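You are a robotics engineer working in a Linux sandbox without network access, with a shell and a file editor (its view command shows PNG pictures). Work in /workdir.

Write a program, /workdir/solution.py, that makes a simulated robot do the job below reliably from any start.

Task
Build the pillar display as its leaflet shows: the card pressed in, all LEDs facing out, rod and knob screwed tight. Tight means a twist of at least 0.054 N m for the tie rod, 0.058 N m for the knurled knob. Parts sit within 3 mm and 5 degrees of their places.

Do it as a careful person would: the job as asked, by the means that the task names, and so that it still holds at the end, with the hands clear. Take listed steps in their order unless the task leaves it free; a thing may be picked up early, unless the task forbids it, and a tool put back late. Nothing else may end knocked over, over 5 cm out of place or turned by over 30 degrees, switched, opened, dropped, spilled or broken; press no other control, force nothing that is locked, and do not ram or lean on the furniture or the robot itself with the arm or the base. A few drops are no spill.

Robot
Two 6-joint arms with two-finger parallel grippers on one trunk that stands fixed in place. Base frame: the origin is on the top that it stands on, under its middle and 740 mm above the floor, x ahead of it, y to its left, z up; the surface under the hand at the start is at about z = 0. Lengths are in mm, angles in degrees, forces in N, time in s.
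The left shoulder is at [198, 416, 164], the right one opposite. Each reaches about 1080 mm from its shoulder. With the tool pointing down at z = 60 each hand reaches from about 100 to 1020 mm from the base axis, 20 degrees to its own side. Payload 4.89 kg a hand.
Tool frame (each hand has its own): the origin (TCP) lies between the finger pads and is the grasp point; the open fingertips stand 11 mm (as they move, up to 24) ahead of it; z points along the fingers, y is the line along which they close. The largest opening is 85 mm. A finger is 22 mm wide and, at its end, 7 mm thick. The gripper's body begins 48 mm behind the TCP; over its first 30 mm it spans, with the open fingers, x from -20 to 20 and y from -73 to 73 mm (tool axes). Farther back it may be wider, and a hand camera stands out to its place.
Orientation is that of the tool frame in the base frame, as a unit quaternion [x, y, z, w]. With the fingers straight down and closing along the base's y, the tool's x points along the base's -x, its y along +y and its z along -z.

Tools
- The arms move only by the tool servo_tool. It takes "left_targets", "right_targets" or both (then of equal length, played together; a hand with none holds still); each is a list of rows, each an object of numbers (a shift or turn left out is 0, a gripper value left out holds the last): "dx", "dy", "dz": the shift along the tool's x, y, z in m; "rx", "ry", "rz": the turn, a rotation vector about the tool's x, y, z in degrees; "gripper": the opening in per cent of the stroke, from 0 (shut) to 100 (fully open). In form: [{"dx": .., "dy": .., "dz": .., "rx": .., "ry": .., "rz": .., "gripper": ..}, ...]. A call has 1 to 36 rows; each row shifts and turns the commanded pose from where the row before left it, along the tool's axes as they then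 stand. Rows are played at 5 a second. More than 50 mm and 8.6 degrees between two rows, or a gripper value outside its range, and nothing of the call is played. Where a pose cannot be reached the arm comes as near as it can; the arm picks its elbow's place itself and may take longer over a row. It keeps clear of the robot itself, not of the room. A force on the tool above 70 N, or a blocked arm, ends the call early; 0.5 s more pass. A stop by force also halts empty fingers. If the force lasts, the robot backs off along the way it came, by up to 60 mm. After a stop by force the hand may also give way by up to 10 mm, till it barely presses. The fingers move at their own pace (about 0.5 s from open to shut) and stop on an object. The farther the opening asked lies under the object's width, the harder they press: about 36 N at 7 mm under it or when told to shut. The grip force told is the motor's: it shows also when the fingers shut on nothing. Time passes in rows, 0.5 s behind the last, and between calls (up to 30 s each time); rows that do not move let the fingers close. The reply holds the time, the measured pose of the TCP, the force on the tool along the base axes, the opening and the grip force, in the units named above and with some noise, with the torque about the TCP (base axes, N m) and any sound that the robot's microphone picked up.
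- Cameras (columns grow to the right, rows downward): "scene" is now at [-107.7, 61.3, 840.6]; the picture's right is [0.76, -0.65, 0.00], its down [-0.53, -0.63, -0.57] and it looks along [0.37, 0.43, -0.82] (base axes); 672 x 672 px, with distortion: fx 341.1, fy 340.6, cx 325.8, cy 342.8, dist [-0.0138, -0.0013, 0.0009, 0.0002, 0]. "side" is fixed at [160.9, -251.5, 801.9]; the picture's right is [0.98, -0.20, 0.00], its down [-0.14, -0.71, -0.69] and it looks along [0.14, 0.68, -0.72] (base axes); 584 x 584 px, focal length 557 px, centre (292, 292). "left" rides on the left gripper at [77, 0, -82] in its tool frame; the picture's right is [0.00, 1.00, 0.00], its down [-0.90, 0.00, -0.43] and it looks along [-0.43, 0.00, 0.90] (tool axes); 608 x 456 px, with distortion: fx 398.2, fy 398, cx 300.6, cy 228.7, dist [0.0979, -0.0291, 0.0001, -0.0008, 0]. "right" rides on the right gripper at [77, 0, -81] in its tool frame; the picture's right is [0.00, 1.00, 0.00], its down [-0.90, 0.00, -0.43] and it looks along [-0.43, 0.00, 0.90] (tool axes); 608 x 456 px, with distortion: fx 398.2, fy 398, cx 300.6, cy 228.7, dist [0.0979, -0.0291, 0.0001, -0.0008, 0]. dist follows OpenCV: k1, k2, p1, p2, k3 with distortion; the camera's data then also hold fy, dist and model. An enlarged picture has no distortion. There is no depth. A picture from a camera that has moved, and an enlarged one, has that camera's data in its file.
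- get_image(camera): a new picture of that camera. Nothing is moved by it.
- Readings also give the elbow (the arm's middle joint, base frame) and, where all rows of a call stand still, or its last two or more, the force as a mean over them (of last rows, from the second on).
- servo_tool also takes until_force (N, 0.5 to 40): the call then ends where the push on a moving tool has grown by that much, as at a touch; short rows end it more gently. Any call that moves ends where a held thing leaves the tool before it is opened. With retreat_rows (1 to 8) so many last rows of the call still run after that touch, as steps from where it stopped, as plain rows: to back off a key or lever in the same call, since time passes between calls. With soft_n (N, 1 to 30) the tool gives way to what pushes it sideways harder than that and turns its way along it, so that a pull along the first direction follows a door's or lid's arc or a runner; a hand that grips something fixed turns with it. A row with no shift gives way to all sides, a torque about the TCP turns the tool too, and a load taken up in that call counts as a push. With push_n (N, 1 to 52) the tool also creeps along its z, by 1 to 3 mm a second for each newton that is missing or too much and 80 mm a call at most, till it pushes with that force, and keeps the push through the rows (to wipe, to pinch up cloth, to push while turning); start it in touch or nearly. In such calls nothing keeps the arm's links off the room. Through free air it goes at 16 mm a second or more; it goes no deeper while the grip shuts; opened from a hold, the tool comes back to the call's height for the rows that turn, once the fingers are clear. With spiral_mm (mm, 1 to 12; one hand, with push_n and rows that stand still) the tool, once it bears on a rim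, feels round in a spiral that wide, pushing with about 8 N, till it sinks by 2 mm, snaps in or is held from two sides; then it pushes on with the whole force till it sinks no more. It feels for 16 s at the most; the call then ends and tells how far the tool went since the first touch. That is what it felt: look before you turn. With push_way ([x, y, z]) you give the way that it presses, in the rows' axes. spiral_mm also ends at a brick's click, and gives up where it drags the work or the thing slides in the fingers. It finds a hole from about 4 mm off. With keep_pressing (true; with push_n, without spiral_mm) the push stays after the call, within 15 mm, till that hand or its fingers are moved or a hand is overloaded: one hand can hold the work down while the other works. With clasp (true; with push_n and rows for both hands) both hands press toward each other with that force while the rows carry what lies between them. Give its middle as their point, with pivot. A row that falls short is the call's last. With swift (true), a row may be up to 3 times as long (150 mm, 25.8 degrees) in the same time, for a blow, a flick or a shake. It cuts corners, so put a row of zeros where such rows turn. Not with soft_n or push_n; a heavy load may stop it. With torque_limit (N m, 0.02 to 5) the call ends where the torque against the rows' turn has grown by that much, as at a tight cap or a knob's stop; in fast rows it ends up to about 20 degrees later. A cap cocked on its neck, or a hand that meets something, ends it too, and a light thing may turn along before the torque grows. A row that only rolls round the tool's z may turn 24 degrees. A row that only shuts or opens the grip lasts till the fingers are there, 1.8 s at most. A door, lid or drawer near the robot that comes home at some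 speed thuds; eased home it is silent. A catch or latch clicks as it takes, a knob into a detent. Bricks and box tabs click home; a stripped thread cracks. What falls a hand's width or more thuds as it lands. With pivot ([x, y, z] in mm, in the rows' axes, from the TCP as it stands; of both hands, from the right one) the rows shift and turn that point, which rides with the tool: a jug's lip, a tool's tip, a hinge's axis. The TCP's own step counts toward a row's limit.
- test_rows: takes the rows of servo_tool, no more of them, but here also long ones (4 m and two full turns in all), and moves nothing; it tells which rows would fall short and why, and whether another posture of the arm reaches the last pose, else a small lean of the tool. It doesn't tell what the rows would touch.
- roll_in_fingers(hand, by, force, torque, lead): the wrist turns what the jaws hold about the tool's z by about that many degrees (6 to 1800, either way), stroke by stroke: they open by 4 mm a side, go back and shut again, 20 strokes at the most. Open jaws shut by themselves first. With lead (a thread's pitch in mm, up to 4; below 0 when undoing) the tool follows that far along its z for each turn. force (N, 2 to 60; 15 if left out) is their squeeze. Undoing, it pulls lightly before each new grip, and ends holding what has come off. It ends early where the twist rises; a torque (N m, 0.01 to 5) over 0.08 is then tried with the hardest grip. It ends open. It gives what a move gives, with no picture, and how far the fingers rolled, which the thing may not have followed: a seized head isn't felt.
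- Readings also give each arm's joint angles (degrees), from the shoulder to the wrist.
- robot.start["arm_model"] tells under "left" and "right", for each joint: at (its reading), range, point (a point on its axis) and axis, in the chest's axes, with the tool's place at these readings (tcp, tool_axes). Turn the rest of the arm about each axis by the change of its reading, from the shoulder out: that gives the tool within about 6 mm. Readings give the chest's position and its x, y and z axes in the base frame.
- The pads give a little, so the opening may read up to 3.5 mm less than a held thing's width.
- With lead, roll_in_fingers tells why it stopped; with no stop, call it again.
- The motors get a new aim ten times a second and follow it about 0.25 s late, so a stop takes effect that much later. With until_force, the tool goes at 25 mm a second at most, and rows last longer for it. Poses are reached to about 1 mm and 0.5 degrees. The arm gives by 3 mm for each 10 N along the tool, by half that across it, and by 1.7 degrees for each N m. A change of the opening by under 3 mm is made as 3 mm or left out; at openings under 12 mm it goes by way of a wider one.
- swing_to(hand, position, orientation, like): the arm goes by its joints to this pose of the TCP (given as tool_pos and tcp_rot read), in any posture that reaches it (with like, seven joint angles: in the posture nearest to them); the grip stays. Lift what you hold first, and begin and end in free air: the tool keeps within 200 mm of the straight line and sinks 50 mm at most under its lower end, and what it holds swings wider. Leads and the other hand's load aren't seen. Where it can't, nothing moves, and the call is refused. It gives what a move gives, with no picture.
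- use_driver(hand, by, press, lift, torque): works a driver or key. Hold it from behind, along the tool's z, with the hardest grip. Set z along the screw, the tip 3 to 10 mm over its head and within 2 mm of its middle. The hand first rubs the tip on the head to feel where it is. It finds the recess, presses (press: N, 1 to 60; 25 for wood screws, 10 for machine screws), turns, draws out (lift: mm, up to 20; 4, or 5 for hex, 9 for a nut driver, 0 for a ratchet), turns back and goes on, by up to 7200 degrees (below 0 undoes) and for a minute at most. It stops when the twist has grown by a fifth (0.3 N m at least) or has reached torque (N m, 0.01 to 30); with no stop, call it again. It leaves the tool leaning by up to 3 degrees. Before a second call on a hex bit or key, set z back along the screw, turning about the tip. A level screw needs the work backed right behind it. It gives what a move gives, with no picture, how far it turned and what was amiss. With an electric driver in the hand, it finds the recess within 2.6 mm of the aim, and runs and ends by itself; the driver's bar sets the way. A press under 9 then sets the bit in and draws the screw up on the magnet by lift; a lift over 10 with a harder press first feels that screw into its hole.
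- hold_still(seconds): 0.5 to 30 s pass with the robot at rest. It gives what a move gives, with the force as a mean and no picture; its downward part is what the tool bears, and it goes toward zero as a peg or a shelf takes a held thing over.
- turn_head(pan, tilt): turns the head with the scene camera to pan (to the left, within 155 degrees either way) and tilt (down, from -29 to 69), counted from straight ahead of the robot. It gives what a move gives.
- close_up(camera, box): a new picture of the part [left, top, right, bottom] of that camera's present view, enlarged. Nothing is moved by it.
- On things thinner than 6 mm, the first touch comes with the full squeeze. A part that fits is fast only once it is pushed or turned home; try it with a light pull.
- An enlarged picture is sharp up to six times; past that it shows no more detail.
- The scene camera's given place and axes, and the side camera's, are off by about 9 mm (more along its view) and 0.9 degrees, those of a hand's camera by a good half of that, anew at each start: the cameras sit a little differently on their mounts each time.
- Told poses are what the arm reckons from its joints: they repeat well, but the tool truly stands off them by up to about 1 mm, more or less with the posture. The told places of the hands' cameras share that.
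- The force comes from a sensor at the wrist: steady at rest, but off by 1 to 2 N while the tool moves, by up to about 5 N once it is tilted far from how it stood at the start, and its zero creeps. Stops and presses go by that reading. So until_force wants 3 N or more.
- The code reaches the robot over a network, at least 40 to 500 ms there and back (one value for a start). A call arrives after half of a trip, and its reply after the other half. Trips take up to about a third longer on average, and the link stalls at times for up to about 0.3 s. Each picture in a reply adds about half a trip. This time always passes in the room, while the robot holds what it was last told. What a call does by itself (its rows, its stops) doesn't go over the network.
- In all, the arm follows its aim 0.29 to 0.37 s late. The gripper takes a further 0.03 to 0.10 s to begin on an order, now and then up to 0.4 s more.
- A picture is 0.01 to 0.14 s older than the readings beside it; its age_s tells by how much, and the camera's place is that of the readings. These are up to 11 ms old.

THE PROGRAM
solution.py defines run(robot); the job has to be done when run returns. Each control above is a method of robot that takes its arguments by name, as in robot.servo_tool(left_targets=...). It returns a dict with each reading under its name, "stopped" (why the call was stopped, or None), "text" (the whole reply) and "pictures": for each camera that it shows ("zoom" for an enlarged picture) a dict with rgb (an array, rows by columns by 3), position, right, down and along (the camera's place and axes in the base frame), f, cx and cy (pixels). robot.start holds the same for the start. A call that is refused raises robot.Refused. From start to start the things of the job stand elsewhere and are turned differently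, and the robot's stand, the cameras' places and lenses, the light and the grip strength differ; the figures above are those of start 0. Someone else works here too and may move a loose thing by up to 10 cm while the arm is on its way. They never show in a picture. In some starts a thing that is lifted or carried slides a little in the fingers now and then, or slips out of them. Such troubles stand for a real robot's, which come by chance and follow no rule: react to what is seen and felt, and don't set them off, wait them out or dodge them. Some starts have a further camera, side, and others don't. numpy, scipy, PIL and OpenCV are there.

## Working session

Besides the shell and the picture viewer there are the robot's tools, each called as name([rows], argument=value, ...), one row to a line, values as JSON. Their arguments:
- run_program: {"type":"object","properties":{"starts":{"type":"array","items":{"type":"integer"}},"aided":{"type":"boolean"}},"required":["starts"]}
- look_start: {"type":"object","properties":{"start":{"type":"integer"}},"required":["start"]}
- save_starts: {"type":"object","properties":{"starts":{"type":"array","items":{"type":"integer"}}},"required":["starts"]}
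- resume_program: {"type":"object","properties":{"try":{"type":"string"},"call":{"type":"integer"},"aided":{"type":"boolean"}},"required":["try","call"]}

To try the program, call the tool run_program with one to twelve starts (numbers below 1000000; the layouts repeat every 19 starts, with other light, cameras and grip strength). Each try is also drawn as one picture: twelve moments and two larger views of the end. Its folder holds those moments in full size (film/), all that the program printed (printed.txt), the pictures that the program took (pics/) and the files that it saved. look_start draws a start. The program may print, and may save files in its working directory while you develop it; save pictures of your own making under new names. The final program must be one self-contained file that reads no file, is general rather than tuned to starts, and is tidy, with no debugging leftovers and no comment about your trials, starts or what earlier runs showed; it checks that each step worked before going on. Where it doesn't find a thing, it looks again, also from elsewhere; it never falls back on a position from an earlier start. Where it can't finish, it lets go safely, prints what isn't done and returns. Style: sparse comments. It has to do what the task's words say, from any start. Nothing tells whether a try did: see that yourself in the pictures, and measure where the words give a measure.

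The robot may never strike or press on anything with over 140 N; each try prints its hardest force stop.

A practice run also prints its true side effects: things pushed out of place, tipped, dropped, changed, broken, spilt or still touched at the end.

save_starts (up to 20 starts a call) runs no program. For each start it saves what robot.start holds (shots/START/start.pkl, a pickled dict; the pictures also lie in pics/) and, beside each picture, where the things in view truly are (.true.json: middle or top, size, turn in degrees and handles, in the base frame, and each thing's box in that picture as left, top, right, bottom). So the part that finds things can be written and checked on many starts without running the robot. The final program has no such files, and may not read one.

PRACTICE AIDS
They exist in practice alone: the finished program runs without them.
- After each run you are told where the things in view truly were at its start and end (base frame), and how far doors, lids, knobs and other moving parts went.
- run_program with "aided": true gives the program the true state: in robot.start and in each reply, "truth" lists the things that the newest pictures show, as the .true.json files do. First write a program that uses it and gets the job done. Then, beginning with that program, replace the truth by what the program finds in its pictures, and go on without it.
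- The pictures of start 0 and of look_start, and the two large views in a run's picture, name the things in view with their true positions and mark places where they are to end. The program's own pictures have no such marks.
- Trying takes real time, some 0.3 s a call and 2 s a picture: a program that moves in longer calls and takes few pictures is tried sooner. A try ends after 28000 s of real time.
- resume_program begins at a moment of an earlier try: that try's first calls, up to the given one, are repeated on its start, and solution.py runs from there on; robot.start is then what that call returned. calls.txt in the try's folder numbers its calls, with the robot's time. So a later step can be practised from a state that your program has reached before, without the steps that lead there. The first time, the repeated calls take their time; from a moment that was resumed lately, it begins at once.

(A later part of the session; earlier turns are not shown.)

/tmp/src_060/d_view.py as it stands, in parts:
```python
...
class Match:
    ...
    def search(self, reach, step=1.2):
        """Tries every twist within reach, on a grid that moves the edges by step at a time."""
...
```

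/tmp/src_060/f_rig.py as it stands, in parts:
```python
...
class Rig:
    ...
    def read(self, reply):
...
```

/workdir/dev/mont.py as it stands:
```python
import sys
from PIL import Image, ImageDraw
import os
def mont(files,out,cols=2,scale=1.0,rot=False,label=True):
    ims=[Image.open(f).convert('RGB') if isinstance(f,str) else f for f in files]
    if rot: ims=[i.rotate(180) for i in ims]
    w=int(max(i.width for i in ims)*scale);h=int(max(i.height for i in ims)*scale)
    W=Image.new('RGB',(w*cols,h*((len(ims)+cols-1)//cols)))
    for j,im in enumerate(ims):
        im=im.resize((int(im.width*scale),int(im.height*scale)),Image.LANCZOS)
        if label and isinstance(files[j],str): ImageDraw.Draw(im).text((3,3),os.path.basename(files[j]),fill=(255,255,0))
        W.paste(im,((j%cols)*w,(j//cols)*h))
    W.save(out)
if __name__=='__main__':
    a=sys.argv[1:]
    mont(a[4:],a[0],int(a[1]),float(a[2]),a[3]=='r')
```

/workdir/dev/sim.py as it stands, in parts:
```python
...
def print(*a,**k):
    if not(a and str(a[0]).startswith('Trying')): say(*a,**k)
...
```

run_program(starts=[163,164,165,166,167,168])

```text
start 163: the program ran to its end; ended at 1193 s after 395 calls; force stops 0; side effects: none; picture: runs/062_start163/film.png
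truly, at the start (base frame, mm): pillar base middle [299.0, 527.0, 21.0], turned 90.0 degrees; corner post middle [291.0, 751.0, 75.0], turned -93.0 degrees; corner post middle [288.0, 696.0, 75.0], turned -93.0 degrees; corner post middle [355.0, 748.0, 75.0], turned -93.0 degrees; corner post middle [352.0, 693.0, 75.0], turned -93.0 degrees; narrow led module middle [232.0, 382.0, 64.0], turned -98.0 degrees; narrow led module middle [285.0, 374.0, 64.0], turned -98.0 degrees; narrow led module middle [339.0, 367.0, 64.0], turned -98.0 degrees; narrow led module middle [392.0, 359.0, 64.0], turned -98.0 degrees; pillar cap middle [97.0, 219.0, 13.0], turned -119.0 degrees; player card middle [349.0, 638.0, 34.0], turned -93.0 degrees; tie rod middle [282.0, 643.0, 83.0], turned -93.0 degrees; knurled knob middle [405.0, 491.0, 9.0], turned -46.0 degrees; module holder middle [312.0, 370.0, 14.0], turned -98.0 degrees; carrying handle middle [421.0, -20.0, 26.0], turned -90.0 degrees; side lock middle [359.0, 12.0, 16.0], turned -90.0 degrees
truly, at the end (base frame, mm): pillar base middle [299.0, 527.0, 21.0], turned 90.0 degrees; corner post middle [336.0, 489.0, 85.0], turned -91.0 degrees; corner post middle [336.0, 564.0, 85.0], turned 0.0 degrees; corner post middle [261.0, 489.0, 85.0], turned -90.0 degrees; corner post middle [262.0, 565.0, 85.0], turned -90.0 degrees; narrow led module middle [337.0, 527.0, 94.0], turned 89.0 degrees; narrow led module middle [299.0, 564.0, 94.0], turned 179.0 degrees; narrow led module middle [298.0, 489.0, 94.0], turned 0.0 degrees; narrow led module middle [261.0, 528.0, 94.0], turned -90.0 degrees; pillar cap middle [299.0, 527.0, 161.0], turned 90.0 degrees; player card middle [282.0, 527.0, 65.0], turned 90.0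 degrees; tie rod middle [299.0, 527.0, 105.0], turned -129.0 degrees; knurled knob middle [299.0, 527.0, 182.0], turned -103.0 degrees; module holder middle [312.0, 370.0, 14.0], turned -98.0 degrees; post holder middle [320.0, 695.0, 14.0], turned -93.0 degrees; pillar leaflet middle [575.0, 575.0, 133.0], turned -90.0 degrees
Trying again: the rack stands otherwise than it was thought to.
The pillar display is built.

start 164: the program ran to its end; ended at 1020 s after 373 calls; force stops 0; side effects: none; picture: runs/062_start164/film.png
truly, at the start (base frame, mm): pillar base middle [404.0, 484.0, 21.0], turned 161.0 degrees; corner post middle [322.0, 741.0, 75.0], turned -85.0 degrees; corner post middle [326.0, 686.0, 75.0], turned -85.0 degrees; corner post middle [386.0, 746.0, 75.0], turned -85.0 degrees; corner post middle [390.0, 692.0, 75.0], turned -85.0 degrees; narrow led module middle [256.0, 305.0, 64.0], turned -94.0 degrees; narrow led module middle [309.0, 301.0, 64.0], turned -94.0 degrees; narrow led module middle [363.0, 298.0, 64.0], turned -94.0 degrees; narrow led module middle [417.0, 294.0, 64.0], turned -94.0 degrees; pillar cap middle [558.0, 236.0, 13.0], turned -104.0 degrees; player card middle [395.0, 637.0, 34.0], turned -85.0 degrees; tie rod middle [328.0, 633.0, 83.0], turned -85.0 degrees; knurled knob middle [227.0, 392.0, 9.0], turned -148.0 degrees; carrying handle middle [471.0, -70.0, 26.0], turned -90.0 degrees; side lock middle [409.0, -38.0, 16.0], turned -90.0 degrees; pillar leaflet middle [625.0, 555.0, 133.0], turned -90.0 degrees
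truly, at the end (base frame, mm): pillar base middle [405.0, 484.0, 21.0], turned 161.0 degrees; corner post middle [381.0, 532.0, 85.0], turned -109.0 degrees; corner post middle [452.0, 508.0, 85.0], turned -109.0 degrees; corner post middle [428.0, 437.0, 85.0], turned 161.0 degrees; corner post middle [357.0, 461.0, 85.0], turned -109.0 degrees; narrow led module middle [417.0, 520.0, 94.0], turned 160.0 degrees; narrow led module middle [441.0, 472.0, 94.0], turned 72.0 degrees; narrow led module middle [393.0, 449.0, 94.0], turned -19.0 degrees; narrow led module middle [369.0, 497.0, 94.0], turned -109.0 degrees; pillar cap middle [405.0, 484.0, 161.0], turned -19.0 degrees; player card middle [399.0, 468.0, 65.0], turned 161.0 degrees; tie rod middle [405.0, 484.0, 105.0], turned -104.0 degrees; knurled knob middle [404.0, 484.0, 183.0], turned 79.0 degrees; pillar leaflet middle [625.0, 555.0, 133.0], turned -90.0 degrees; module holder middle [353.0, 297.0, 14.0], turned -93.0 degrees; post holder middle [359.0, 689.0, 14.0], turned -85.0 degrees
Trying again: the cap stands otherwise than it was thought to.
The pillar display is built.

start 165: the program ran to its end; ended at 1012 s after 350 calls; force stops 0; side effects: none; picture: runs/062_start165/film.png
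truly, at the start (base frame, mm): pillar base middle [210.0, 121.0, 21.0], turned -27.0 degrees; corner post middle [395.0, 304.0, 75.0], turned -89.0 degrees; corner post middle [396.0, 249.0, 75.0], turned -89.0 degrees; corner post middle [459.0, 305.0, 75.0], turned -89.0 degrees; corner post middle [460.0, 250.0, 75.0], turned -89.0 degrees; narrow led module middle [303.0, -74.0, 64.0], turned -87.0 degrees; narrow led module middle [357.0, -71.0, 64.0], turned -87.0 degrees; narrow led module middle [411.0, -68.0, 64.0], turned -87.0 degrees; narrow led module middle [465.0, -65.0, 64.0], turned -87.0 degrees; pillar cap middle [197.0, -219.0, 13.0], turned -175.0 degrees; player card middle [462.0, 195.0, 34.0], turned -89.0 degrees; tie rod middle [395.0, 195.0, 83.0], turned -89.0 degrees; knurled knob middle [454.0, 117.0, 9.0], turned 18.0 degrees; module holder middle [384.0, -70.0, 14.0], turned -87.0 degrees; pillar leaflet middle [622.0, 137.0, 133.0], turned -91.0 degrees; post holder middle [428.0, 249.0, 14.0], turned -89.0 degrees
truly, at the end (base frame, mm): pillar base middle [210.0, 121.0, 21.0], turned -27.0 degrees; corner post middle [260.0, 137.0, 85.0], turned -117.0 degrees; corner post middle [226.0, 70.0, 85.0], turned -116.0 degrees; corner post middle [159.0, 104.0, 85.0], turned -117.0 degrees; corner post middle [194.0, 171.0, 85.0], turned -118.0 degrees; narrow led module middle [192.0, 87.0, 94.0], turned -27.0 degrees; narrow led module middle [243.0, 104.0, 94.0], turned 62.0 degrees; narrow led module middle [227.0, 154.0, 94.0], turned 152.0 degrees; narrow led module middle [177.0, 138.0, 94.0], turned -117.0 degrees; pillar cap middle [209.0, 120.0, 161.0], turned -117.0 degrees; player card middle [218.0, 136.0, 65.0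], turned -27.0 degrees; tie rod middle [210.0, 121.0, 105.0], turned -73.0 degrees; knurled knob middle [210.0, 121.0, 183.0], turned 9.0 degrees; post holder middle [428.0, 249.0, 14.0], turned -89.0 degrees; module holder middle [385.0, -69.0, 14.0], turned -87.0 degrees; pillar leaflet middle [622.0, 137.0, 133.0], turned -91.0 degrees
Trying again: the module does not go in.
The pillar display is built.

start 166: the program ran to its end; ended at 1125 s after 400 calls; force stops 0; side effects: none; picture: runs/062_start166/film.png
truly, at the start (base frame, mm): pillar base middle [218.0, 65.0, 21.0], turned -93.0 degrees; corner post middle [197.0, 319.0, 75.0], turned -77.0 degrees; corner post middle [209.0, 266.0, 75.0], turned -77.0 degrees; corner post middle [259.0, 334.0, 75.0], turned -77.0 degrees; corner post middle [272.0, 280.0, 75.0], turned -77.0 degrees; narrow led module middle [132.0, -146.0, 64.0], turned -64.0 degrees; narrow led module middle [181.0, -122.0, 64.0], turned -64.0 degrees; narrow led module middle [229.0, -98.0, 64.0], turned -64.0 degrees; narrow led module middle [278.0, -74.0, 64.0], turned -64.0 degrees; pillar cap middle [174.0, -307.0, 13.0], turned 175.0 degrees; player card middle [284.0, 227.0, 34.0], turned -77.0 degrees; tie rod middle [218.0, 213.0, 83.0], turned -77.0 degrees; knurled knob middle [364.0, -294.0, 9.0], turned 134.0 degrees; pillar leaflet middle [475.0, 24.0, 133.0], turned -97.0 degrees; carrying handle middle [421.0, -470.0, 26.0], turned -90.0 degrees; side lock middle [359.0, -438.0, 16.0], turned -90.0 degrees
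truly, at the end (base frame, mm): pillar base middle [218.0, 65.0, 21.0], turned -93.0 degrees; corner post middle [257.0, 101.0, 85.0], turned -3.0 degrees; corner post middle [179.0, 29.0, 85.0], turned -93.0 degrees; corner post middle [253.0, 26.0, 85.0], turned -93.0 degrees; corner post middle [182.0, 104.0, 85.0], turned -93.0 degrees; narrow led module middle [216.0, 27.0, 94.0], turned -4.0 degrees; narrow led module middle [181.0, 66.0, 94.0], turned -93.0 degrees; narrow led module middle [255.0, 63.0, 94.0], turned 87.0 degrees; narrow led module middle [220.0, 102.0, 94.0], turned 177.0 degrees; pillar cap middle [219.0, 65.0, 161.0], turned -93.0 degrees; player card middle [235.0, 64.0, 65.0], turned -93.0 degrees; tie rod middle [218.0, 65.0, 105.0], turned -87.0 degrees; knurled knob middle [218.0, 65.0, 183.0], turned 87.0 degrees; module holder middle [205.0, -110.0, 14.0], turned -64.0 degrees; pillar leaflet middle [475.0, 24.0, 133.0], turned -97.0 degrees; post holder middle [241.0, 273.0, 14.0], turned -77.0 degrees
Trying again: the card has slid in the fingers.
The pillar display is built.

start 167: the program ran to its end; ended at 1128 s after 383 calls; force stops 0; side effects: none; picture: runs/062_start167/film.png
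truly, at the start (base frame, mm): pillar base middle [246.0, 572.0, 21.0], turned -99.0 degrees; corner post middle [366.0, 701.0, 75.0], turned -72.0 degrees; corner post middle [383.0, 648.0, 75.0], turned -72.0 degrees; corner post middle [427.0, 721.0, 75.0], turned -72.0 degrees; corner post middle [444.0, 668.0, 75.0], turned -72.0 degrees; narrow led module middle [206.0, 362.0, 64.0], turned -76.0 degrees; narrow led module middle [259.0, 376.0, 64.0], turned -76.0 degrees; narrow led module middle [311.0, 389.0, 64.0], turned -76.0 degrees; narrow led module middle [364.0, 402.0, 64.0], turned -76.0 degrees; pillar cap middle [408.0, 227.0, 13.0], turned -96.0 degrees; player card middle [461.0, 616.0, 34.0], turned -72.0 degrees; tie rod middle [397.0, 597.0, 83.0], turned -72.0 degrees; knurled knob middle [471.0, 500.0, 9.0], turned -40.0 degrees; carrying handle middle [471.0, -70.0, 26.0], turned -90.0 degrees; module holder middle [285.0, 382.0, 14.0], turned -76.0 degrees; side lock middle [409.0, -38.0, 16.0], turned -90.0 degrees
truly, at the end (base frame, mm): pillar base middle [270.0, 589.0, 21.0], turned -98.0 degrees; corner post middle [313.0, 620.0, 85.0], turned -10.0 degrees; corner post middle [302.0, 546.0, 85.0], turned -10.0 degrees; corner post middle [239.0, 631.0, 85.0], turned 172.0 degrees; corner post middle [228.0, 557.0, 85.0], turned -98.0 degrees; narrow led module middle [276.0, 626.0, 94.0], turned 172.0 degrees; narrow led module middle [307.0, 583.0, 94.0], turned 82.0 degrees; narrow led module middle [265.0, 551.0, 94.0], turned -8.0 degrees; narrow led module middle [233.0, 594.0, 94.0], turned -99.0 degrees; pillar cap middle [271.0, 589.0, 161.0], turned -8.0 degrees; player card middle [287.0, 586.0, 65.0], turned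 -99.0 degrees; tie rod middle [270.0, 589.0, 105.0], turned -52.0 degrees; knurled knob middle [270.0, 589.0, 182.0], turned -49.0 degrees; post holder middle [413.0, 658.0, 14.0], turned -72.0 degrees; module holder middle [287.0, 382.0, 14.0], turned -75.0 degrees; pillar leaflet middle [614.0, 477.0, 133.0], turned -93.0 degrees
The pillar display is built.

start 168: the program ran to its end; ended at 1199 s after 411 calls; force stops 0; side effects: none; picture: runs/062_start168/film.png
truly, at the start (base frame, mm): pillar base middle [252.0, -52.0, 21.0], turned 79.0 degrees; corner post middle [307.0, 201.0, 75.0], turned -130.0 degrees; corner post middle [272.0, 159.0, 75.0], turned -130.0 degrees; corner post middle [356.0, 160.0, 75.0], turned -130.0 degrees; corner post middle [321.0, 118.0, 75.0], turned -130.0 degrees; narrow led module middle [206.0, -206.0, 64.0], turned -104.0 degrees; narrow led module middle [259.0, -219.0, 64.0], turned -104.0 degrees; narrow led module middle [311.0, -232.0, 64.0], turned -104.0 degrees; narrow led module middle [364.0, -245.0, 64.0], turned -104.0 degrees; pillar cap middle [414.0, -379.0, 13.0], turned -179.0 degrees; player card middle [286.0, 76.0, 34.0], turned -130.0 degrees; tie rod middle [235.0, 120.0, 83.0], turned -130.0 degrees; knurled knob middle [371.0, -75.0, 9.0], turned -19.0 degrees; pillar leaflet middle [536.0, 0.0, 133.0], turned -89.0 degrees; carrying handle middle [421.0, -570.0, 26.0], turned -90.0 degrees; lock holder middle [385.0, -570.0, 7.0], turned -90.0 degrees
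truly, at the end (base frame, mm): pillar base middle [252.0, -52.0, 21.0], turned 79.0 degrees; corner post middle [208.0, -82.0, 85.0], turned -101.0 degrees; corner post middle [222.0, -8.0, 85.0], turned -102.0 degrees; corner post middle [282.0, -97.0, 85.0], turned -102.0 degrees; corner post middle [296.0, -23.0, 85.0], turned -102.0 degrees; narrow led module middle [215.0, -45.0, 94.0], turned -102.0 degrees; narrow led module middle [260.0, -16.0, 94.0], turned 169.0 degrees; narrow led module middle [289.0, -59.0, 94.0], turned 79.0 degrees; narrow led module middle [244.0, -89.0, 94.0], turned -11.0 degrees; pillar cap middle [252.0, -52.0, 161.0], turned -101.0 degrees; player card middle [235.0, -49.0, 65.0], turned 79.0 degrees; tie rod middle [252.0, -52.0, 105.0], turned -142.0 degrees; knurled knob middle [252.0, -52.0, 183.0], turned -64.0 degrees; module holder middle [285.0, -226.0, 14.0], turned -104.0 degrees; post holder middle [297.0, 138.0, 14.0], turned -130.0 degrees; pillar leaflet middle [536.0, 0.0, 133.0], turned -89.0 degrees
Trying again: the post left the fingers.
Trying again: the module does not go in.
Trying again: the knob has to be looked at again.
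The pillar display is built.
```

```bash
cd /workdir; python3 dev/chk.py 062 2>&1 | grep -v "hand module 2\|hand rod 2" | tail -70
```

```text
== 062_start163
138 trouble the rack stands otherwise than it was thought to
145 room [44.57 -6.2 ] [0. 0.]
172 slide rack [44.57 -6.2 ] [46.4 -7.3]
835 slide rack [-46.4 7.3] [-47.8 8. ]
922 choose knob left 3.4 None [358. 247. 0.] 28 20
990 hand knob 2 [-0. -0. 0.0 -0. 0. 0. ] #104
996 over knob [0. 0.] [-0.3 0.2 14. -0.1 -0.0 -0.0]
rolls [890, 900, 204, 1, 890, 900, 225, 7] locates 0 hops 17 end 1188 roll the twist at the wrist rose to
== 062_start164
127 room [14.96 -1.03] [0. 0.]
148 slide rack [14.96 -1.03] [17. -1.7]
728 trouble the cap stands otherwise than it was thought to
760 choose knob left 5.8 None [244. 684. 0.] 28 20
794 hand knob 2 [-0.0 0. 1.6 -0. -0. -0. ] #97
834 over knob [0. 0.] [-0.2 0.0 13.6 -0.0 -0.1 0.0]
rolls [900, 900, 193, 1, 890, 900, 228, 0] locates 0 hops 12 end 1016 roll the twist at the wrist rose to
== 062_start165
720 trouble the module does not go in
rolls [900, 900, 152, 0, 900, 900, 209, 0] locates 0 hops 15 end 1008 roll the twist at the wrist rose to
== 062_start166
147 hand card 2 [-1.3 0. -13.0 0. 1.5 0. ] #11
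147 trouble the card has slid in the fingers
199 far card [285. 226.] 0.47 0.47 0.47 #16
222 near card 0.60 #17
222 found card holder False 0 [285.5 227.8 4.9 1.9 -1.3 -76.8] 
240 pin2 card 0.5 [0.3 -0.5 0.7 0.0 -0.0 -0.3] n=135 s=0.8 #19
515 hand post 2 [-0.4 0. -1.8 0. 0.2 0. ] #35
921 pull -0.93 -0.51
rolls [900, 900, 200, 0, 900, 900, 226, 0] locates 0 hops 17 end 1120 roll the twist at the wrist rose to
== 062_start167
128 room [72.63 18.71] [23.2 19.02]
159 slide rack [72.63 18.71] [74. 19.6]
188 slide base [23.2 19.02] [24.9 19.2]
765 slide rack [-74. -19.6] [-76.5 -19.2]
817 far module [233. 594.] 0.58 0.58 0.57 #87
844 near module 0.44 #88
844 found module base False 0 [233.3 594.4 34.0 -0. -0. -98.4] 
918 look base 0.53 n=273 s=0.54 #99
rolls [900, 900, 191, 1, 900, 900, 217, 14, 0] locates 0 hops 13 end 1124 roll the twist at the wrist rose to
== 062_start168
173 pull 1.61 1.04
434 dropped post [271.55 158.88 58.57]
437 trouble the post left the fingers
460 far post [272. 159.] 0.61 0.57 0.56 #23
489 near post 0.81 #24
489 found post holder False 0 [271.9 159.9 4.4 -0.0 -0.0 -129.9] 
508 pin2 post 0.8 [0.1 -0.3 -0.6 -0.0 -0.0 -0.3] n=119 s=0.9 #26
531 hand post 2 [0.2 -0. -4.1 -0. -0.1 0. ] #30
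614 hand post 2 [-0.7 -0. -1.2 0. 0.2 0. ] #45
730 trouble the module does not go in
968 pin knob 0.0 [-0.4 2.1 -0.0 -0.0 0. 0. ] n=138 s=0.1 #101
971 look knob 0.20 n=128 s=0.20 #102
974 trouble the knob has to be looked at again
rolls [900, 900, 191, 1, 890, 900, 227, 0] locates 1 hops 18 end 1194 roll the twist at the wrist rose to
```

run_program(starts=[169,170,171,172,173,174])

```text
start 169: the program ran to its end; ended at 912 s after 329 calls; force stops 0; side effects: none; picture: runs/063_start169/film.png
truly, at the start (base frame, mm): pillar base middle [229.0, 222.0, 21.0], turned -39.0 degrees; corner post middle [422.0, 313.0, 75.0], turned -101.0 degrees; corner post middle [412.0, 259.0, 75.0], turned -101.0 degrees; corner post middle [485.0, 301.0, 75.0], turned -101.0 degrees; corner post middle [475.0, 247.0, 75.0], turned -101.0 degrees; narrow led module middle [200.0, 37.0, 64.0], turned -84.0 degrees; narrow led module middle [254.0, 42.0, 64.0], turned -84.0 degrees; narrow led module middle [308.0, 48.0, 64.0], turned -84.0 degrees; narrow led module middle [362.0, 54.0, 64.0], turned -84.0 degrees; pillar cap middle [449.0, -213.0, 13.0], turned -63.0 degrees; player card middle [465.0, 193.0, 34.0], turned -101.0 degrees; tie rod middle [399.0, 207.0, 83.0], turned -101.0 degrees; knurled knob middle [234.0, -83.0, 9.0], turned 17.0 degrees; post holder middle [443.0, 253.0, 14.0], turned -101.0 degrees; pillar leaflet middle [624.0, 140.0, 133.0], turned -90.0 degrees; module holder middle [281.0, 45.0, 14.0], turned -84.0 degrees
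truly, at the end (base frame, mm): pillar base middle [229.0, 222.0, 21.0], turned -39.0 degrees; corner post middle [282.0, 228.0, 85.0], turned -128.0 degrees; corner post middle [235.0, 169.0, 85.0], turned -129.0 degrees; corner post middle [223.0, 275.0, 85.0], turned -128.0 degrees; corner post middle [177.0, 216.0, 85.0], turned -129.0 degrees; narrow led module middle [259.0, 199.0, 94.0], turned 52.0 degrees; narrow led module middle [206.0, 192.0, 94.0], turned -38.0 degrees; narrow led module middle [253.0, 252.0, 94.0], turned 141.0 degrees; narrow led module middle [200.0, 246.0, 94.0], turned -129.0 degrees; pillar cap middle [229.0, 222.0, 161.0], turned 52.0 degrees; player card middle [240.0, 236.0, 65.0], turned -38.0 degrees; tie rod middle [229.0, 222.0, 105.0], turned -36.0 degrees; knurled knob middle [229.0, 222.0, 183.0], turned 49.0 degrees; module holder middle [281.0, 45.0, 14.0], turned -84.0 degrees; post holder middle [443.0, 253.0, 14.0], turned -101.0 degrees; pillar leaflet middle [624.0, 140.0, 133.0], turned -90.0 degrees
The pillar display is built.

start 170: the program ran to its end; ended at 1232 s after 381 calls; force stops 0; side effects: none; picture: runs/063_start170/film.png
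truly, at the start (base frame, mm): pillar base middle [390.0, 468.0, 21.0], turned 73.0 degrees; corner post middle [422.0, 743.0, 75.0], turned -106.0 degrees; corner post middle [407.0, 690.0, 75.0], turned -106.0 degrees; corner post middle [483.0, 726.0, 75.0], turned -106.0 degrees; corner post middle [469.0, 673.0, 75.0], turned -106.0 degrees; narrow led module middle [253.0, 302.0, 64.0], turned -93.0 degrees; narrow led module middle [307.0, 299.0, 64.0], turned -93.0 degrees; narrow led module middle [361.0, 296.0, 64.0], turned -93.0 degrees; narrow led module middle [415.0, 293.0, 64.0], turned -93.0 degrees; pillar cap middle [374.0, 116.0, 13.0], turned 78.0 degrees; player card middle [454.0, 619.0, 34.0], turned -106.0 degrees; tie rod middle [390.0, 639.0, 83.0], turned -106.0 degrees; knurled knob middle [222.0, 97.0, 9.0], turned 0.0 degrees; pillar leaflet middle [624.0, 490.0, 133.0], turned -90.0 degrees; post holder middle [438.0, 681.0, 14.0], turned -106.0 degrees; carrying handle middle [471.0, -70.0, 26.0], turned -90.0 degrees
truly, at the end (base frame, mm): pillar base middle [390.0, 468.0, 21.0], turned 73.0 degrees; corner post middle [437.0, 493.0, 85.0], turned -16.0 degrees; corner post middle [415.0, 421.0, 85.0], turned -106.0 degrees; corner post middle [344.0, 442.0, 85.0], turned -107.0 degrees; corner post middle [365.0, 515.0, 85.0], turned -106.0 degrees; narrow led module middle [401.0, 504.0, 94.0], turned 163.0 degrees; narrow led module middle [427.0, 457.0, 94.0], turned 74.0 degrees; narrow led module middle [380.0, 431.0, 94.0], turned -17.0 degrees; narrow led module middle [354.0, 479.0, 94.0], turned -106.0 degrees; pillar cap middle [391.0, 468.0, 161.0], turned 164.0 degrees; player card middle [374.0, 474.0, 65.0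], turned 73.0 degrees; tie rod middle [390.0, 468.0, 105.0], turned -147.0 degrees; knurled knob middle [390.0, 468.0, 183.0], turned 37.0 degrees; pillar leaflet middle [624.0, 490.0, 133.0], turned -90.0 degrees; module holder middle [334.0, 297.0, 14.0], turned -93.0 degrees; post holder middle [438.0, 681.0, 14.0], turned -106.0 degrees
Trying again: the module could not be taken where it lay.
The pillar display is built.

start 171: the program ran to its end; ended at 979 s after 349 calls; force stops 0; side effects: none; picture: runs/063_start171/film.png
truly, at the start (base frame, mm): pillar base middle [269.0, 458.0, 21.0], turned 47.0 degrees; corner post middle [273.0, 703.0, 75.0], turned -74.0 degrees; corner post middle [288.0, 650.0, 75.0], turned -74.0 degrees; corner post middle [335.0, 721.0, 75.0], turned -74.0 degrees; corner post middle [350.0, 668.0, 75.0], turned -74.0 degrees; narrow led module middle [289.0, 300.0, 64.0], turned -90.0 degrees; narrow led module middle [343.0, 300.0, 64.0], turned -90.0 degrees; narrow led module middle [397.0, 300.0, 64.0], turned -90.0 degrees; narrow led module middle [451.0, 300.0, 64.0], turned -90.0 degrees; pillar cap middle [218.0, 150.0, 13.0], turned -179.0 degrees; player card middle [365.0, 615.0, 34.0], turned -74.0 degrees; tie rod middle [300.0, 598.0, 83.0], turned -74.0 degrees; knurled knob middle [321.0, 165.0, 9.0], turned -33.0 degrees; carrying handle middle [471.0, -70.0, 26.0], turned -90.0 degrees; side lock middle [409.0, -38.0, 16.0], turned -90.0 degrees; lock holder middle [435.0, -70.0, 7.0], turned -90.0 degrees
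truly, at the end (base frame, mm): pillar base middle [298.0, 462.0, 21.0], turned 44.0 degrees; corner post middle [299.0, 515.0, 85.0], turned -136.0 degrees; corner post middle [351.0, 462.0, 85.0], turned -138.0 degrees; corner post middle [296.0, 409.0, 85.0], turned -137.0 degrees; corner post middle [244.0, 464.0, 85.0], turned -136.0 degrees; narrow led module middle [325.0, 488.0, 94.0], turned 134.0 degrees; narrow led module middle [323.0, 435.0, 94.0], turned 44.0 degrees; narrow led module middle [272.0, 490.0, 94.0], turned -137.0 degrees; narrow led module middle [270.0, 437.0, 94.0], turned -46.0 degrees; pillar cap middle [297.0, 463.0, 161.0], turned -136.0 degrees; player card middle [286.0, 475.0, 65.0], turned 44.0 degrees; tie rod middle [297.0, 462.0, 105.0], turned -86.0 degrees; knurled knob middle [297.0, 462.0, 183.0], turned 26.0 degrees; module holder middle [370.0, 300.0, 14.0], turned -90.0 degrees; post holder middle [319.0, 659.0, 14.0], turned -74.0 degrees; pillar leaflet middle [613.0, 476.0, 133.0], turned -89.0 degrees
Trying again: the cap stands otherwise than it was thought to.
The pillar display is built.

start 172: the program ran to its end; ended at 1051 s after 343 calls; force stops 0; side effects: none; picture: runs/063_start172/film.png
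truly, at the start (base frame, mm): pillar base middle [257.0, -7.0, 21.0], turned -76.0 degrees; corner post middle [175.0, 256.0, 75.0], turned -70.0 degrees; corner post middle [194.0, 205.0, 75.0], turned -70.0 degrees; corner post middle [236.0, 278.0, 75.0], turned -70.0 degrees; corner post middle [254.0, 226.0, 75.0], turned -70.0 degrees; narrow led module middle [242.0, -229.0, 64.0], turned -88.0 degrees; narrow led module middle [296.0, -227.0, 64.0], turned -88.0 degrees; narrow led module middle [350.0, -225.0, 64.0], turned -88.0 degrees; narrow led module middle [404.0, -223.0, 64.0], turned -88.0 degrees; pillar cap middle [208.0, -375.0, 13.0], turned -81.0 degrees; player card middle [273.0, 174.0, 34.0], turned -70.0 degrees; tie rod middle [209.0, 154.0, 83.0], turned -71.0 degrees; knurled knob middle [120.0, -109.0, 9.0], turned 37.0 degrees; pillar leaflet middle [562.0, 93.0, 133.0], turned -87.0 degrees; carrying handle middle [421.0, -570.0, 26.0], turned -90.0 degrees; side lock middle [359.0, -538.0, 16.0], turned -90.0 degrees
truly, at the end (base frame, mm): pillar base middle [257.0, -8.0, 21.0], turned -76.0 degrees; corner post middle [303.0, -35.0, 85.0], turned -165.0 degrees; corner post middle [285.0, 38.0, 85.0], turned -166.0 degrees; corner post middle [230.0, -53.0, 85.0], turned -166.0 degrees; corner post middle [212.0, 20.0, 85.0], turned -166.0 degrees; narrow led module middle [267.0, -45.0, 94.0], turned 15.0 degrees; narrow led module middle [248.0, 29.0, 94.0], turned -165.0 degrees; narrow led module middle [221.0, -17.0, 94.0], turned -76.0 degrees; narrow led module middle [293.0, 2.0, 94.0], turned 104.0 degrees; pillar cap middle [258.0, -8.0, 161.0], turned -76.0 degrees; player card middle [274.0, -4.0, 65.0],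 turned -76.0 degrees; tie rod middle [257.0, -8.0, 105.0], turned -65.0 degrees; knurled knob middle [257.0, -8.0, 183.0], turned 15.0 degrees; post holder middle [224.0, 215.0, 14.0], turned -70.0 degrees; module holder middle [323.0, -226.0, 14.0], turned -88.0 degrees; pillar leaflet middle [562.0, 93.0, 133.0], turned -87.0 degrees
The pillar display is built.

start 173: the program ran to its end; ended at 1037 s after 336 calls; force stops 0; side effects: none; picture: runs/063_start173/film.png
truly, at the start (base frame, mm): pillar base middle [356.0, -71.0, 21.0], turned 153.0 degrees; corner post middle [326.0, 226.0, 75.0], turned -102.0 degrees; corner post middle [315.0, 172.0, 75.0], turned -102.0 degrees; corner post middle [389.0, 212.0, 75.0], turned -102.0 degrees; corner post middle [378.0, 158.0, 75.0], turned -102.0 degrees; narrow led module middle [310.0, -230.0, 64.0], turned -99.0 degrees; narrow led module middle [363.0, -239.0, 64.0], turned -99.0 degrees; narrow led module middle [416.0, -248.0, 64.0], turned -99.0 degrees; narrow led module middle [470.0, -256.0, 64.0], turned -99.0 degrees; pillar cap middle [489.0, -412.0, 13.0], turned 26.0 degrees; player card middle [367.0, 105.0, 34.0], turned -102.0 degrees; tie rod middle [301.0, 120.0, 83.0], turned -102.0 degrees; knurled knob middle [169.0, -167.0, 9.0], turned -170.0 degrees; pillar leaflet middle [627.0, -54.0, 133.0], turned -90.0 degrees; carrying handle middle [471.0, -620.0, 26.0], turned -90.0 degrees; side lock middle [409.0, -588.0, 16.0], turned -90.0 degrees
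truly, at the end (base frame, mm): pillar base middle [355.0, -71.0, 21.0], turned 153.0 degrees; corner post middle [339.0, -21.0, 85.0], turned -118.0 degrees; corner post middle [305.0, -88.0, 85.0], turned -117.0 degrees; corner post middle [372.0, -121.0, 85.0], turned -116.0 degrees; corner post middle [406.0, -54.0, 85.0], turned -117.0 degrees; narrow led module middle [390.0, -88.0, 94.0], turned 64.0 degrees; narrow led module middle [322.0, -54.0, 94.0], turned -116.0 degrees; narrow led module middle [373.0, -38.0, 94.0], turned 154.0 degrees; narrow led module middle [339.0, -105.0, 94.0], turned -26.0 degrees; pillar cap middle [355.0, -71.0, 161.0], turned 64.0 degrees; player card middle [348.0, -86.0, 65.0], turned 153.0 degrees; tie rod middle [355.0, -71.0, 105.0], turned -112.0 degrees; knurled knob middle [355.0, -71.0, 183.0], turned 129.0 degrees; module holder middle [390.0, -243.0, 14.0], turned -99.0 degrees; pillar leaflet middle [627.0, -54.0, 133.0], turned -90.0 degrees; post holder middle [346.0, 165.0, 14.0], turned -102.0 degrees
Trying again: the knob stands otherwise than it was thought to.
The pillar display is built.

start 174: the program ran to its end; ended at 1075 s after 350 calls; force stops 0; side effects: none; picture: runs/063_start174/film.png
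truly, at the start (base frame, mm): pillar base middle [235.0, 230.0, 21.0], turned 69.0 degrees; corner post middle [395.0, 384.0, 75.0], turned -92.0 degrees; corner post middle [393.0, 329.0, 75.0], turned -92.0 degrees; corner post middle [459.0, 382.0, 75.0], turned -92.0 degrees; corner post middle [457.0, 327.0, 75.0], turned -92.0 degrees; narrow led module middle [299.0, -5.0, 64.0], turned -84.0 degrees; narrow led module middle [353.0, 1.0, 64.0], turned -84.0 degrees; narrow led module middle [407.0, 7.0, 64.0], turned -84.0 degrees; narrow led module middle [461.0, 12.0, 64.0], turned -84.0 degrees; pillar cap middle [157.0, -116.0, 13.0], turned 13.0 degrees; player card middle [456.0, 272.0, 34.0], turned -92.0 degrees; tie rod middle [388.0, 276.0, 83.0], turned -92.0 degrees; knurled knob middle [361.0, -285.0, 9.0], turned 105.0 degrees; pillar leaflet middle [611.0, 151.0, 133.0], turned -89.0 degrees; post holder middle [425.0, 328.0, 14.0], turned -92.0 degrees; module holder middle [380.0, 4.0, 14.0], turned -84.0 degrees
truly, at the end (base frame, mm): pillar base middle [235.0, 230.0, 21.0], turned 69.0 degrees; corner post middle [284.0, 252.0, 85.0], turned -111.0 degrees; corner post middle [257.0, 182.0, 85.0], turned -111.0 degrees; corner post middle [214.0, 279.0, 85.0], turned -111.0 degrees; corner post middle [187.0, 209.0, 85.0], turned -112.0 degrees; narrow led module middle [270.0, 217.0, 94.0], turned 69.0 degrees; narrow led module middle [222.0, 195.0, 94.0], turned -21.0 degrees; narrow led module middle [249.0, 266.0, 94.0], turned 158.0 degrees; narrow led module middle [201.0, 244.0, 94.0], turned -111.0 degrees; pillar cap middle [236.0, 230.0, 161.0], turned 69.0 degrees; player card middle [220.0, 237.0, 65.0], turned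 69.0 degrees; tie rod middle [235.0, 230.0, 105.0], turned -66.0 degrees; knurled knob middle [235.0, 230.0, 183.0], turned 149.0 degrees; post holder middle [425.0, 328.0, 14.0], turned -92.0 degrees; module holder middle [380.0, 4.0, 14.0], turned -84.0 degrees; pillar leaflet middle [611.0, 151.0, 133.0], turned -89.0 degrees
Trying again: the right arm did not get there: it fell short.
The pillar display is built.
```

```bash
cd /workdir; python3 dev/chk.py 063 2>&1 | grep -v "hand module 2\|hand rod 2" | tail -70; grep -v " spot \| cal \| orient " runs/063_start174/log.txt | grep -B6 -A8 "fell short" | cut -c1-180
```

```text
== 063_start169
rolls [900, 900, 155, 1, 900, 900, 232, 1] locates 0 hops 12 end 908 roll the twist at the wrist rose to 
== 063_start170
732 seated module n=66 s=0.40 #73
752 far module [380. 433.] 0.57 0.57 0.52 #74
781 near module 0.32 #75
781 found module None True 121 [377.9 413.3 28.3 -8.1 0.7 -16.3 ] 
824 trouble the module could not be taken where it lay
844 far module [390. 393.] 0.58 0.58 0.46 #76
873 near module 0.41 #77
873 found module base False 121 [379.3 431.9 35.1 0. 0. -16.0] 
1024 pull -1.04 -0.8400000000000001
rolls [900, 900, 199, 0, 900, 900, 229, 0] locates 0 hops 13 end 1226 roll the twist at the wrist rose to
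== 063_start171
113 room [0. 0.] [29.51 5.41]
138 slide base [29.51 5.41] [30.3 5.2]
728 trouble the cap stands otherwise than it was thought to
rolls [900, 900, 200, 0, 900, 900, 218, 0] locates 0 hops 13 end 975 roll the twist at the wrist rose to 
== 063_start172
rolls [900, 900, 191, 1, 900, 900, 212, 1] locates 0 hops 12 end 1046 roll the twist at the wrist rose to
== 063_start173
813 trouble the knob stands otherwise than it was thought to
rolls [890, 900, 204, 0, 890, 900, 225, 0] locates 0 hops 12 end 1031 roll the twist at the wrist rose to
== 063_start174
804 trouble the right arm did not get there: it fell short
rolls [900, 900, 203, 1, 900, 900, 213, 1] locates 0 hops 12 end 1071 roll the twist at the wrist rose to
770 hand module 1 [ 0.45 -0.    0.99 -0.   -0.34  0.  ]  n=172 s=0.00 [0. 0. 0. 0. 0. 0.] #84
775 over module [0. 0.] [  0.05   0.54 126.05   0.19  -0.19  -0.15]
785 touch module True [ 0.16  0.06  1.13  0.12  0.14 -0.23] [-1.5  1.8  1. ] 
785 there base n=170 s=0.78 [ 0.04 -0.16  0.06  0.14 -0.06 -0.21] #85
788 seated module  n=63 s=0.43 [ 0.07  0.4  -0.21 -0.15  0.12  0.06] #86
788 choose cap left 0.5 base [  0.   0. 148.] 34 0
804 trouble the right arm did not get there: it fell short
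804 choose cap left 0.5 base [  0.   0. 148.] 34 0
809 look cap 0.85 n=137 s=0.85 [ 4.19 -1.33  0.07  0.    0.   -0.09] #87
814 pin cap 0.00 [-0.1   0.2   0.08  0.08  0.08  0.  ]  n=166 s=0.81 [-0.1   0.2   0.08  0.08  0.08  0.  ] #88
820 seize cap False 34.0 [ 0.01 -0.35  0.62  0.06  0.24  0.24] [-0.97  0.84  0.39]
822 hand cap 1 [ 0.38 -0.19  0.13 -0.06  0.07 -0.2 ]  n=146 s=0.00 [0. 0. 0. 0. 0. 0.] #89
828 look base 0.70 n=312 s=0.72 [-0.6  -0.15  0.5   0.    0.   -0.22] #90
828 hand cap 1 [-0.01 -0.   -0.02 -0.05  0.08  0.02]  n=146 s=0.00 [0. 0. 0. 0. 0. 0.] #91
834 over cap [0. 0.] [-0.08 -0.27 40.   -0.04 -0.12 -0.04]
```

```bash
cd /workdir; python3 - <<'E'
import glob,re,collections,numpy as np
R=collections.defaultdict(list)
for d in sorted(glob.glob('runs/05[0-8]*')+glob.glob('runs/06*')):
    L=open(d+'/log.txt').read().splitlines()
    for i,l in enumerate(L):
        m=re.search(r'seated (\w+) .*n=(\d+) s=([\d.]+) \[([^\]]*)\] #(\d+)',l)
        if m:
            x=[float(v) for v in m.group(4).split()]
            R[m.group(1)].append((float(m.group(3)),int(m.group(2)),x[2],d[5:],m.group(5),x))
for k,v in R.items():
    s=np.array([a[0] for a in v]); print(k,len(v),np.percentile(s,[0,1,5,25,50,75]).round(2))
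    for a in sorted(v)[:12]:
        if a[0]<0.47: print('   ',a[:5],a[5])
    print('  z:',[ (a[2],a[3],a[4]) for a in v if abs(a[2])>1.8])
E
```

```text
card 7 [0.53 0.53 0.55 0.6  0.64 0.76]
  z: []
post 297 [0.83 0.85 0.88 0.93 0.95 0.96]
  z: [(2.1, '057_start143', '52')]
module 299 [0.17 0.43 0.49 0.58 0.64 0.69]
    (0.17, 162, -0.47, '051_start113', '86') [0.04, 0.82, -0.47, -0.24, -0.3, 0.48]
    (0.18, 172, 0.35, '051_start113', '81') [-1.35, -0.34, 0.35, -0.14, -0.0, 0.29]
    (0.4, 66, -0.61, '063_start170', '73') [0.37, 0.93, -0.61, -0.2, 0.31, 0.28]
    (0.43, 63, -0.21, '063_start174', '86') [0.07, 0.4, -0.21, -0.15, 0.12, 0.06]
    (0.43, 64, -1.07, '055_start138', '55') [-0.04, 0.82, -1.07, -0.08, 0.01, -0.22]
    (0.43, 66, -0.39, '054_start128', '86') [-0.78, -0.31, -0.39, -0.08, -0.07, -0.16]
    (0.45, 62, 0.81, '061_start161', '80') [-1.08, -0.47, 0.81, -0.07, -0.36, -0.13]
    (0.45, 63, -0.08, '061_start157', '100') [0.27, 0.11, -0.08, -0.05, 0.14, -0.09]
    (0.45, 63, 0.24, '051_start111', '80') [-0.08, 0.31, 0.24, -0.19, 0.03, 0.11]
    (0.46, 63, 0.13, '050_start109', '65') [-0.14, 0.48, 0.13, -0.08, -0.05, 0.14]
  z: [(2.24, '057_start141', '75'), (2.58, '062_start167', '86')]
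cap 73 [0.83 0.85 0.88 0.92 0.94 0.95]
  z: [(-2.48, '050_start108', '89'), (-1.96, '055_start138', '90'), (-1.92, '055_start139', '91'), (2.42, '057_start141', '90'), (-2.23, '061_start157', '108'), (-2.15, '061_start160', '92'), (-1.85, '061_start161', '87')]
rod 2 [0.5  0.5  0.52 0.59 0.68 0.78]
  z: []
knob 12 [0.91 0.91 0.92 0.94 0.95 0.95]
  z: [(2.33, '050_start106', '112'), (2.23, '053_start125', '96'), (2.22, '053_start126', '97'), (2.12, '056_start105', '96'), (2.0, '058_start145', '108'), (2.33, '062_start163', '98')]
```

```bash
cd /workdir; grep -n "" runs/063_start174/trace.txt | awk -F'[: ]' '$2>=785 && $2<=806' | cut -c1-260 | head -20; cat dev/notes.py | head -70
```

```text
185:786.3 r 1 {} [195.3 230.3 151.7] 21.3 [-0.9, 1.2, 0.3]   {"right joints allow a turn about the tool's z of": [170.0, -170.0]}
186:788.4 r 6 {} [195.8 230.4 205.4] 21.3 [-0.7, 1.1, -0.1]   {"right joints allow a turn about the tool's z of": [170.0, -170.0]}
187:790.4 l 1 {} [ 93.1 -61.5 730.2] 84.8 [-1.5, 0.8, 0.4]   {"left joints allow a turn about the tool's z of": [170.0, -170.0]}
188:800.5 r 36 {} [ 522.3 -781.2  400.3] 21.3 [0.1, 0.6, -0.1]   {"right joints allow a turn about the tool's z of": [170.0, -170.0]}
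189:803.7 r 12 {} [ 201.2 -959.7  400.8] 21.3 [0.1, 0.5, 0.0]   {"right joints allow a turn about the tool's z of": [170.0, -170.0]}
import pickle,time,os
np.set_printoptions(precision=2,suppress=True,linewidth=200)
NOTES={'n':0,'job':None,'log':None}
def start_notes(job):
    NOTES['job']=job; NOTES['log']=open('log.txt','w'); NOTES['trace']=open('trace.txt','w'); NOTES['t0']=time.time(); os.makedirs('dbg',exist_ok=True)
def note(*a,match=None,view=None,more=None,pose=None,extra=None):
    job=NOTES['job']; a=list(a)
    if job is None: return
    if match is not None or view is not None:
        NOTES['n']+=1; name=f"dbg/{NOTES['n']:03d}_{a[0]}_{a[1]}"; v=view or match.view
        im=np.clip(v.rgb*1.5,0,255).astype(np.uint8)
        if match is not None:
            for p,f in zip(match.pixels(match.x),match.fits): cv2.circle(im,tuple((p*16).astype(int)),16,(255,255,0) if f else (255,0,255),-1,cv2.LINE_AA,4)
            a+=[f'n={len(match.points)} s={match.support():.2f}',match.x]
        a+=[f"#{NOTES['n']}"]
        if pose is not None:
            g=Thing(a[1],pose)
            for p,q in v.project(apply(pose,edges_of(g,v.T[:3,3]))): cv2.line(im,tuple((p*16).astype(int)),tuple((q*16).astype(int)),(255,255,0),1,cv2.LINE_AA,4)
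        cv2.imwrite(name+'.jpg',im[...,::-1],[cv2.IMWRITE_JPEG_QUALITY,88])
        th=job.world.things
        pickle.dump(dict(rgb=v.rgb.astype(np.uint8),f=v.f,centre=v.centre,told=v.told,eye=None if v.arm is None else v.arm.eye,screens=v.screens,balls=v.balls,ends=job.sight.ends,
            things=[(t.kind,t.T,th.index(t.parent) if t.parent in th else ('arm' if t.parent else None)) for t in th],
            chosen=[] if match is None else [th.index(t) for t in match.things if t in th],frame=None if match is None else match.frame,truth=NOTES.get('truth'),extra=extra or NOTES.get('extra'),pose=pose,more=[dict(rgb=w.rgb.astype(np.uint8),f=w.f,centre=w.centre,T=w.T,screens=w.screens,balls=w.balls) for w in more or []]),open(name+'.pkl','wb'))
    print(f"{job.rig.reply['time_s']:.0f}",*a,file=NOTES['log'],flush=True)
def trace(rig,arm,rows,options):
    if NOTES['job'] is None: return
    r=rig.reply
    print(r['time_s'],arm.name[0],len(rows),options,arm.T[:3,3],arm.opening,r[arm.name+'_wrist_force'],(r['stopped'] or '')[:110],r.get('heard',''),{k:v for k,v in r.items() if k not in rig.robot.start and k not in ('heard','stopped','truth') and 'mean' not in k} or '',file=NOTES['trace'],flush=True)
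def errs(arm,goal,n):
    if NOTES['job'] is None: return
    f=lambda A,B:np.r_[A[:3,3]-B[:3,3],Rotation.from_matrix(A[:3,:3]@B[:3,:3].T).as_rotvec(degrees=True)].round(3).tolist()
    print(repr((arm.name,n,f(goal,arm.aim),f(arm.T,goal),arm.config(arm.T).round(3).tolist())),file=open('errs.txt','a'))

TRUE={'card':'player card','rod':'tie rod','post':'corner post','module':'narrow led module','cap':'pillar cap','knob':'knurled knob','base':'pillar base','holder':'post holder','rack':'module holder'}
class Spy:
    def __init__(self,robot): self.r=robot
    def __getattr__(self,k):
        f=getattr(self.r,k)
        if k!='close_up': return f
        def g(**a):
            r=f(**a); NOTES['truth']=r.get('truth'); return r
        return g
def truth(part,T=None):
    if T is not None: part=Thing(part.kind,T)
    t=NOTES.get('truth')
    if not t: return ''
    if isinstance(t,dict): t=t.get('things',[])
    mid=apply(part.T,part.shape.bounds.mean(0))
    c=[(np.array(x['centre'])-mid,x) for x in t if x['name']==TRUE[part.kind]]
    if not c: return 'TRUE none'
    d,x=min(c,key=lambda e:norm(e[0]))
    return f"TRUE {np.round(d@part.T[:3,:3],1)} tilt {x.get('tilt')}"
```

```bash
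cd /workdir; grep -v " spot \| cal \| orient " runs/063_start170/log.txt | awk '$1>=715 && $1<=880' | cut -c1-170; cat dev/show.py; python3 dev/show.py 063_start170 73 74 75 77; sed -n 184,194p runs/063_start174/trace.txt | cut -c1-150; grep -n "" runs/063_start174/errs.txt | tail -32 | head -6 | cut -c1-250
```

```text
718 over module [0. 0.] [ -0.26  -0.24 126.06  -0.22   0.08  -0.09]
727 touch module True [ 0.2  -0.23 -1.02  0.07 -0.22 -0.03] [ 0.3 -0.5  1.9] 
727 there base n=166 s=0.95 [-0.24 -0.28 -1.16  0.    0.08  0.11] #72
732 seated module  n=66 s=0.40 [ 0.37  0.93 -0.61 -0.2   0.31  0.28] #73
752 follow base 0.78 [-0.46  0.32 -2.42  0.    0.    0.19]
752 follow cap 0.67 [-4.94 -2.45  0.1   0.    0.   -0.99]
752 follow knob 0.84 [-7.29 -5.4   0.    0.    0.    0.  ]
752 far module [380. 433.] 0.57 0.57 0.52 #74
781 near module 0.32  #75
781 found module None True 121 [377.98 413.31  28.3   -8.12   0.74 -16.3 ] 
822 nudge module [ 13.11 -21.28   0.  ] [-0.39 -0.27  1.79  0.08  0.14  0.17] [ 11.8 -18.1   1. ] [3.47 8.34 0.66]
824 trouble the module could not be taken where it lay
844 follow base 0.79 [-0.19 -0.13  2.12  0.    0.    0.06]
844 follow holder 0.84 [ 0.17 -2.42 -0.37  0.    0.    0.05]
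844 follow cap 0.89 [-11.98   0.     0.23   0.     0.     0.66]
844 far module [390. 393.] 0.58 0.58 0.46 #76
873 near module 0.41  #77
873 found module base False 121 [379.34 431.93  35.15   0.     0.   -16.03] 
873 choose module left 6.2 base [ 0. 38. 34.] 13 22
import sys,glob; sys.path.insert(0,'/workdir/dev')
from mont import mont
run=sys.argv[1]; fs=[glob.glob(f'/workdir/runs/{run}*/dbg/{int(n):03d}_*.jpg')[0] for n in sys.argv[2:]]
mont(fs,'/tmp/a.png',min(len(fs),3 if len(fs)>4 else 2),1.0 if len(fs)<=4 else 0.85)
784.6 r 5 {'until_force': 6} [195.2 230.3 151.7] 12.7 [-1.5, 1.8, 1.0] stopped in row 2 (right hand): the force on the tool changed by as much as was 
786.3 r 1 {} [195.3 230.3 151.7] 21.3 [-0.9, 1.2, 0.3]   {"right joints allow a turn about the tool's z of": [170.0, -170.0]}
788.4 r 6 {} [195.8 230.4 205.4] 21.3 [-0.7, 1.1, -0.1]   {"right joints allow a turn about the tool's z of": [170.0, -170.0]}
790.4 l 1 {} [ 93.1 -61.5 730.2] 84.8 [-1.5, 0.8, 0.4]   {"left joints allow a turn about the tool's z of": [170.0, -170.0]}
800.5 r 36 {} [ 522.3 -781.2  400.3] 21.3 [0.1, 0.6, -0.1]   {"right joints allow a turn about the tool's z of": [170.0, -170.0]}
803.7 r 12 {} [ 201.2 -959.7  400.8] 21.3 [0.1, 0.5, 0.0]   {"right joints allow a turn about the tool's z of": [170.0, -170.0]}
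809.3 l 22 {} [ 153.  -132.4  182.2] 84.8 [-0.3, 0.7, 0.9]   {"left joints allow a turn about the tool's z of": [150.0, -190.0]}
811.1 l 1 {} [ 152.9 -132.3  182.2] 52.1 [-0.2, 0.5, 1.0]   {"left joints allow a turn about the tool's z of": [150.0, -190.0]}
813.8 l 9 {} [ 157.8 -115.3   78.8] 52.1 [-0.5, 1.1, 0.3]   {"left joints allow a turn about the tool's z of": [160.0, -180.0]}
816.0 l 5 {} [ 157.7 -115.4   54.5] 52.1 [-0.9, 1.2, 1.1]   {"left joints allow a turn about the tool's z of": [160.0, -180.0]}
818.3 l 7 {'until_force': 6.0} [ 157.8 -115.4   38.9] 52.1 [-0.5, 0.7, 0.1]   {"left joints allow a turn about the tool's z of": [160.0, -180.0]}
124:('right', 10, [0.125, 0.149, -29.99, 0.031, -0.095, 0.056], [0.775, -0.014, -0.73, 0.268, -0.074, 0.236], [0.412, 508.853, 345.396, -0.127, 0.366, 1.255])
125:('right', 8, [-0.706, 0.097, 56.217, -0.08, 0.022, -0.071], [0.248, -0.207, -0.128, 0.268, -0.074, 0.236], [0.412, 507.978, 401.996, -0.127, 0.366, 1.255])
126:('right', 21, [-288.065, 240.744, 131.606, -0.183, 0.533, -27.42], [0.239, 0.511, -1.096, -0.133, 0.061, -0.133], [1.194, 565.904, 533.505, -0.376, 0.004, 0.01])
127:('right', 3, [20.446, -7.515, -5.564, 0.356, -0.138, 0.086], [0.221, 0.273, -0.704, -0.245, -0.114, -0.153], [1.157, 560.574, 527.542, -0.381, 0.015, 0.046])
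128:('right', 9, [-0.066, -0.082, -26.789, 0.074, 0.034, 0.046], [0.221, 0.273, 0.096, -0.245, -0.114, -0.153], [1.157, 560.574, 501.342, -0.381, 0.015, 0.046])
129:('right', 6, [0.0, 0.0, 54.0, 0.0, 0.0, 0.0], [0.6, 0.1, -0.3, -0.064, 0.093, 0.012], [1.156, 559.064, 429.676, -0.385, 0.017, 0.045])
```

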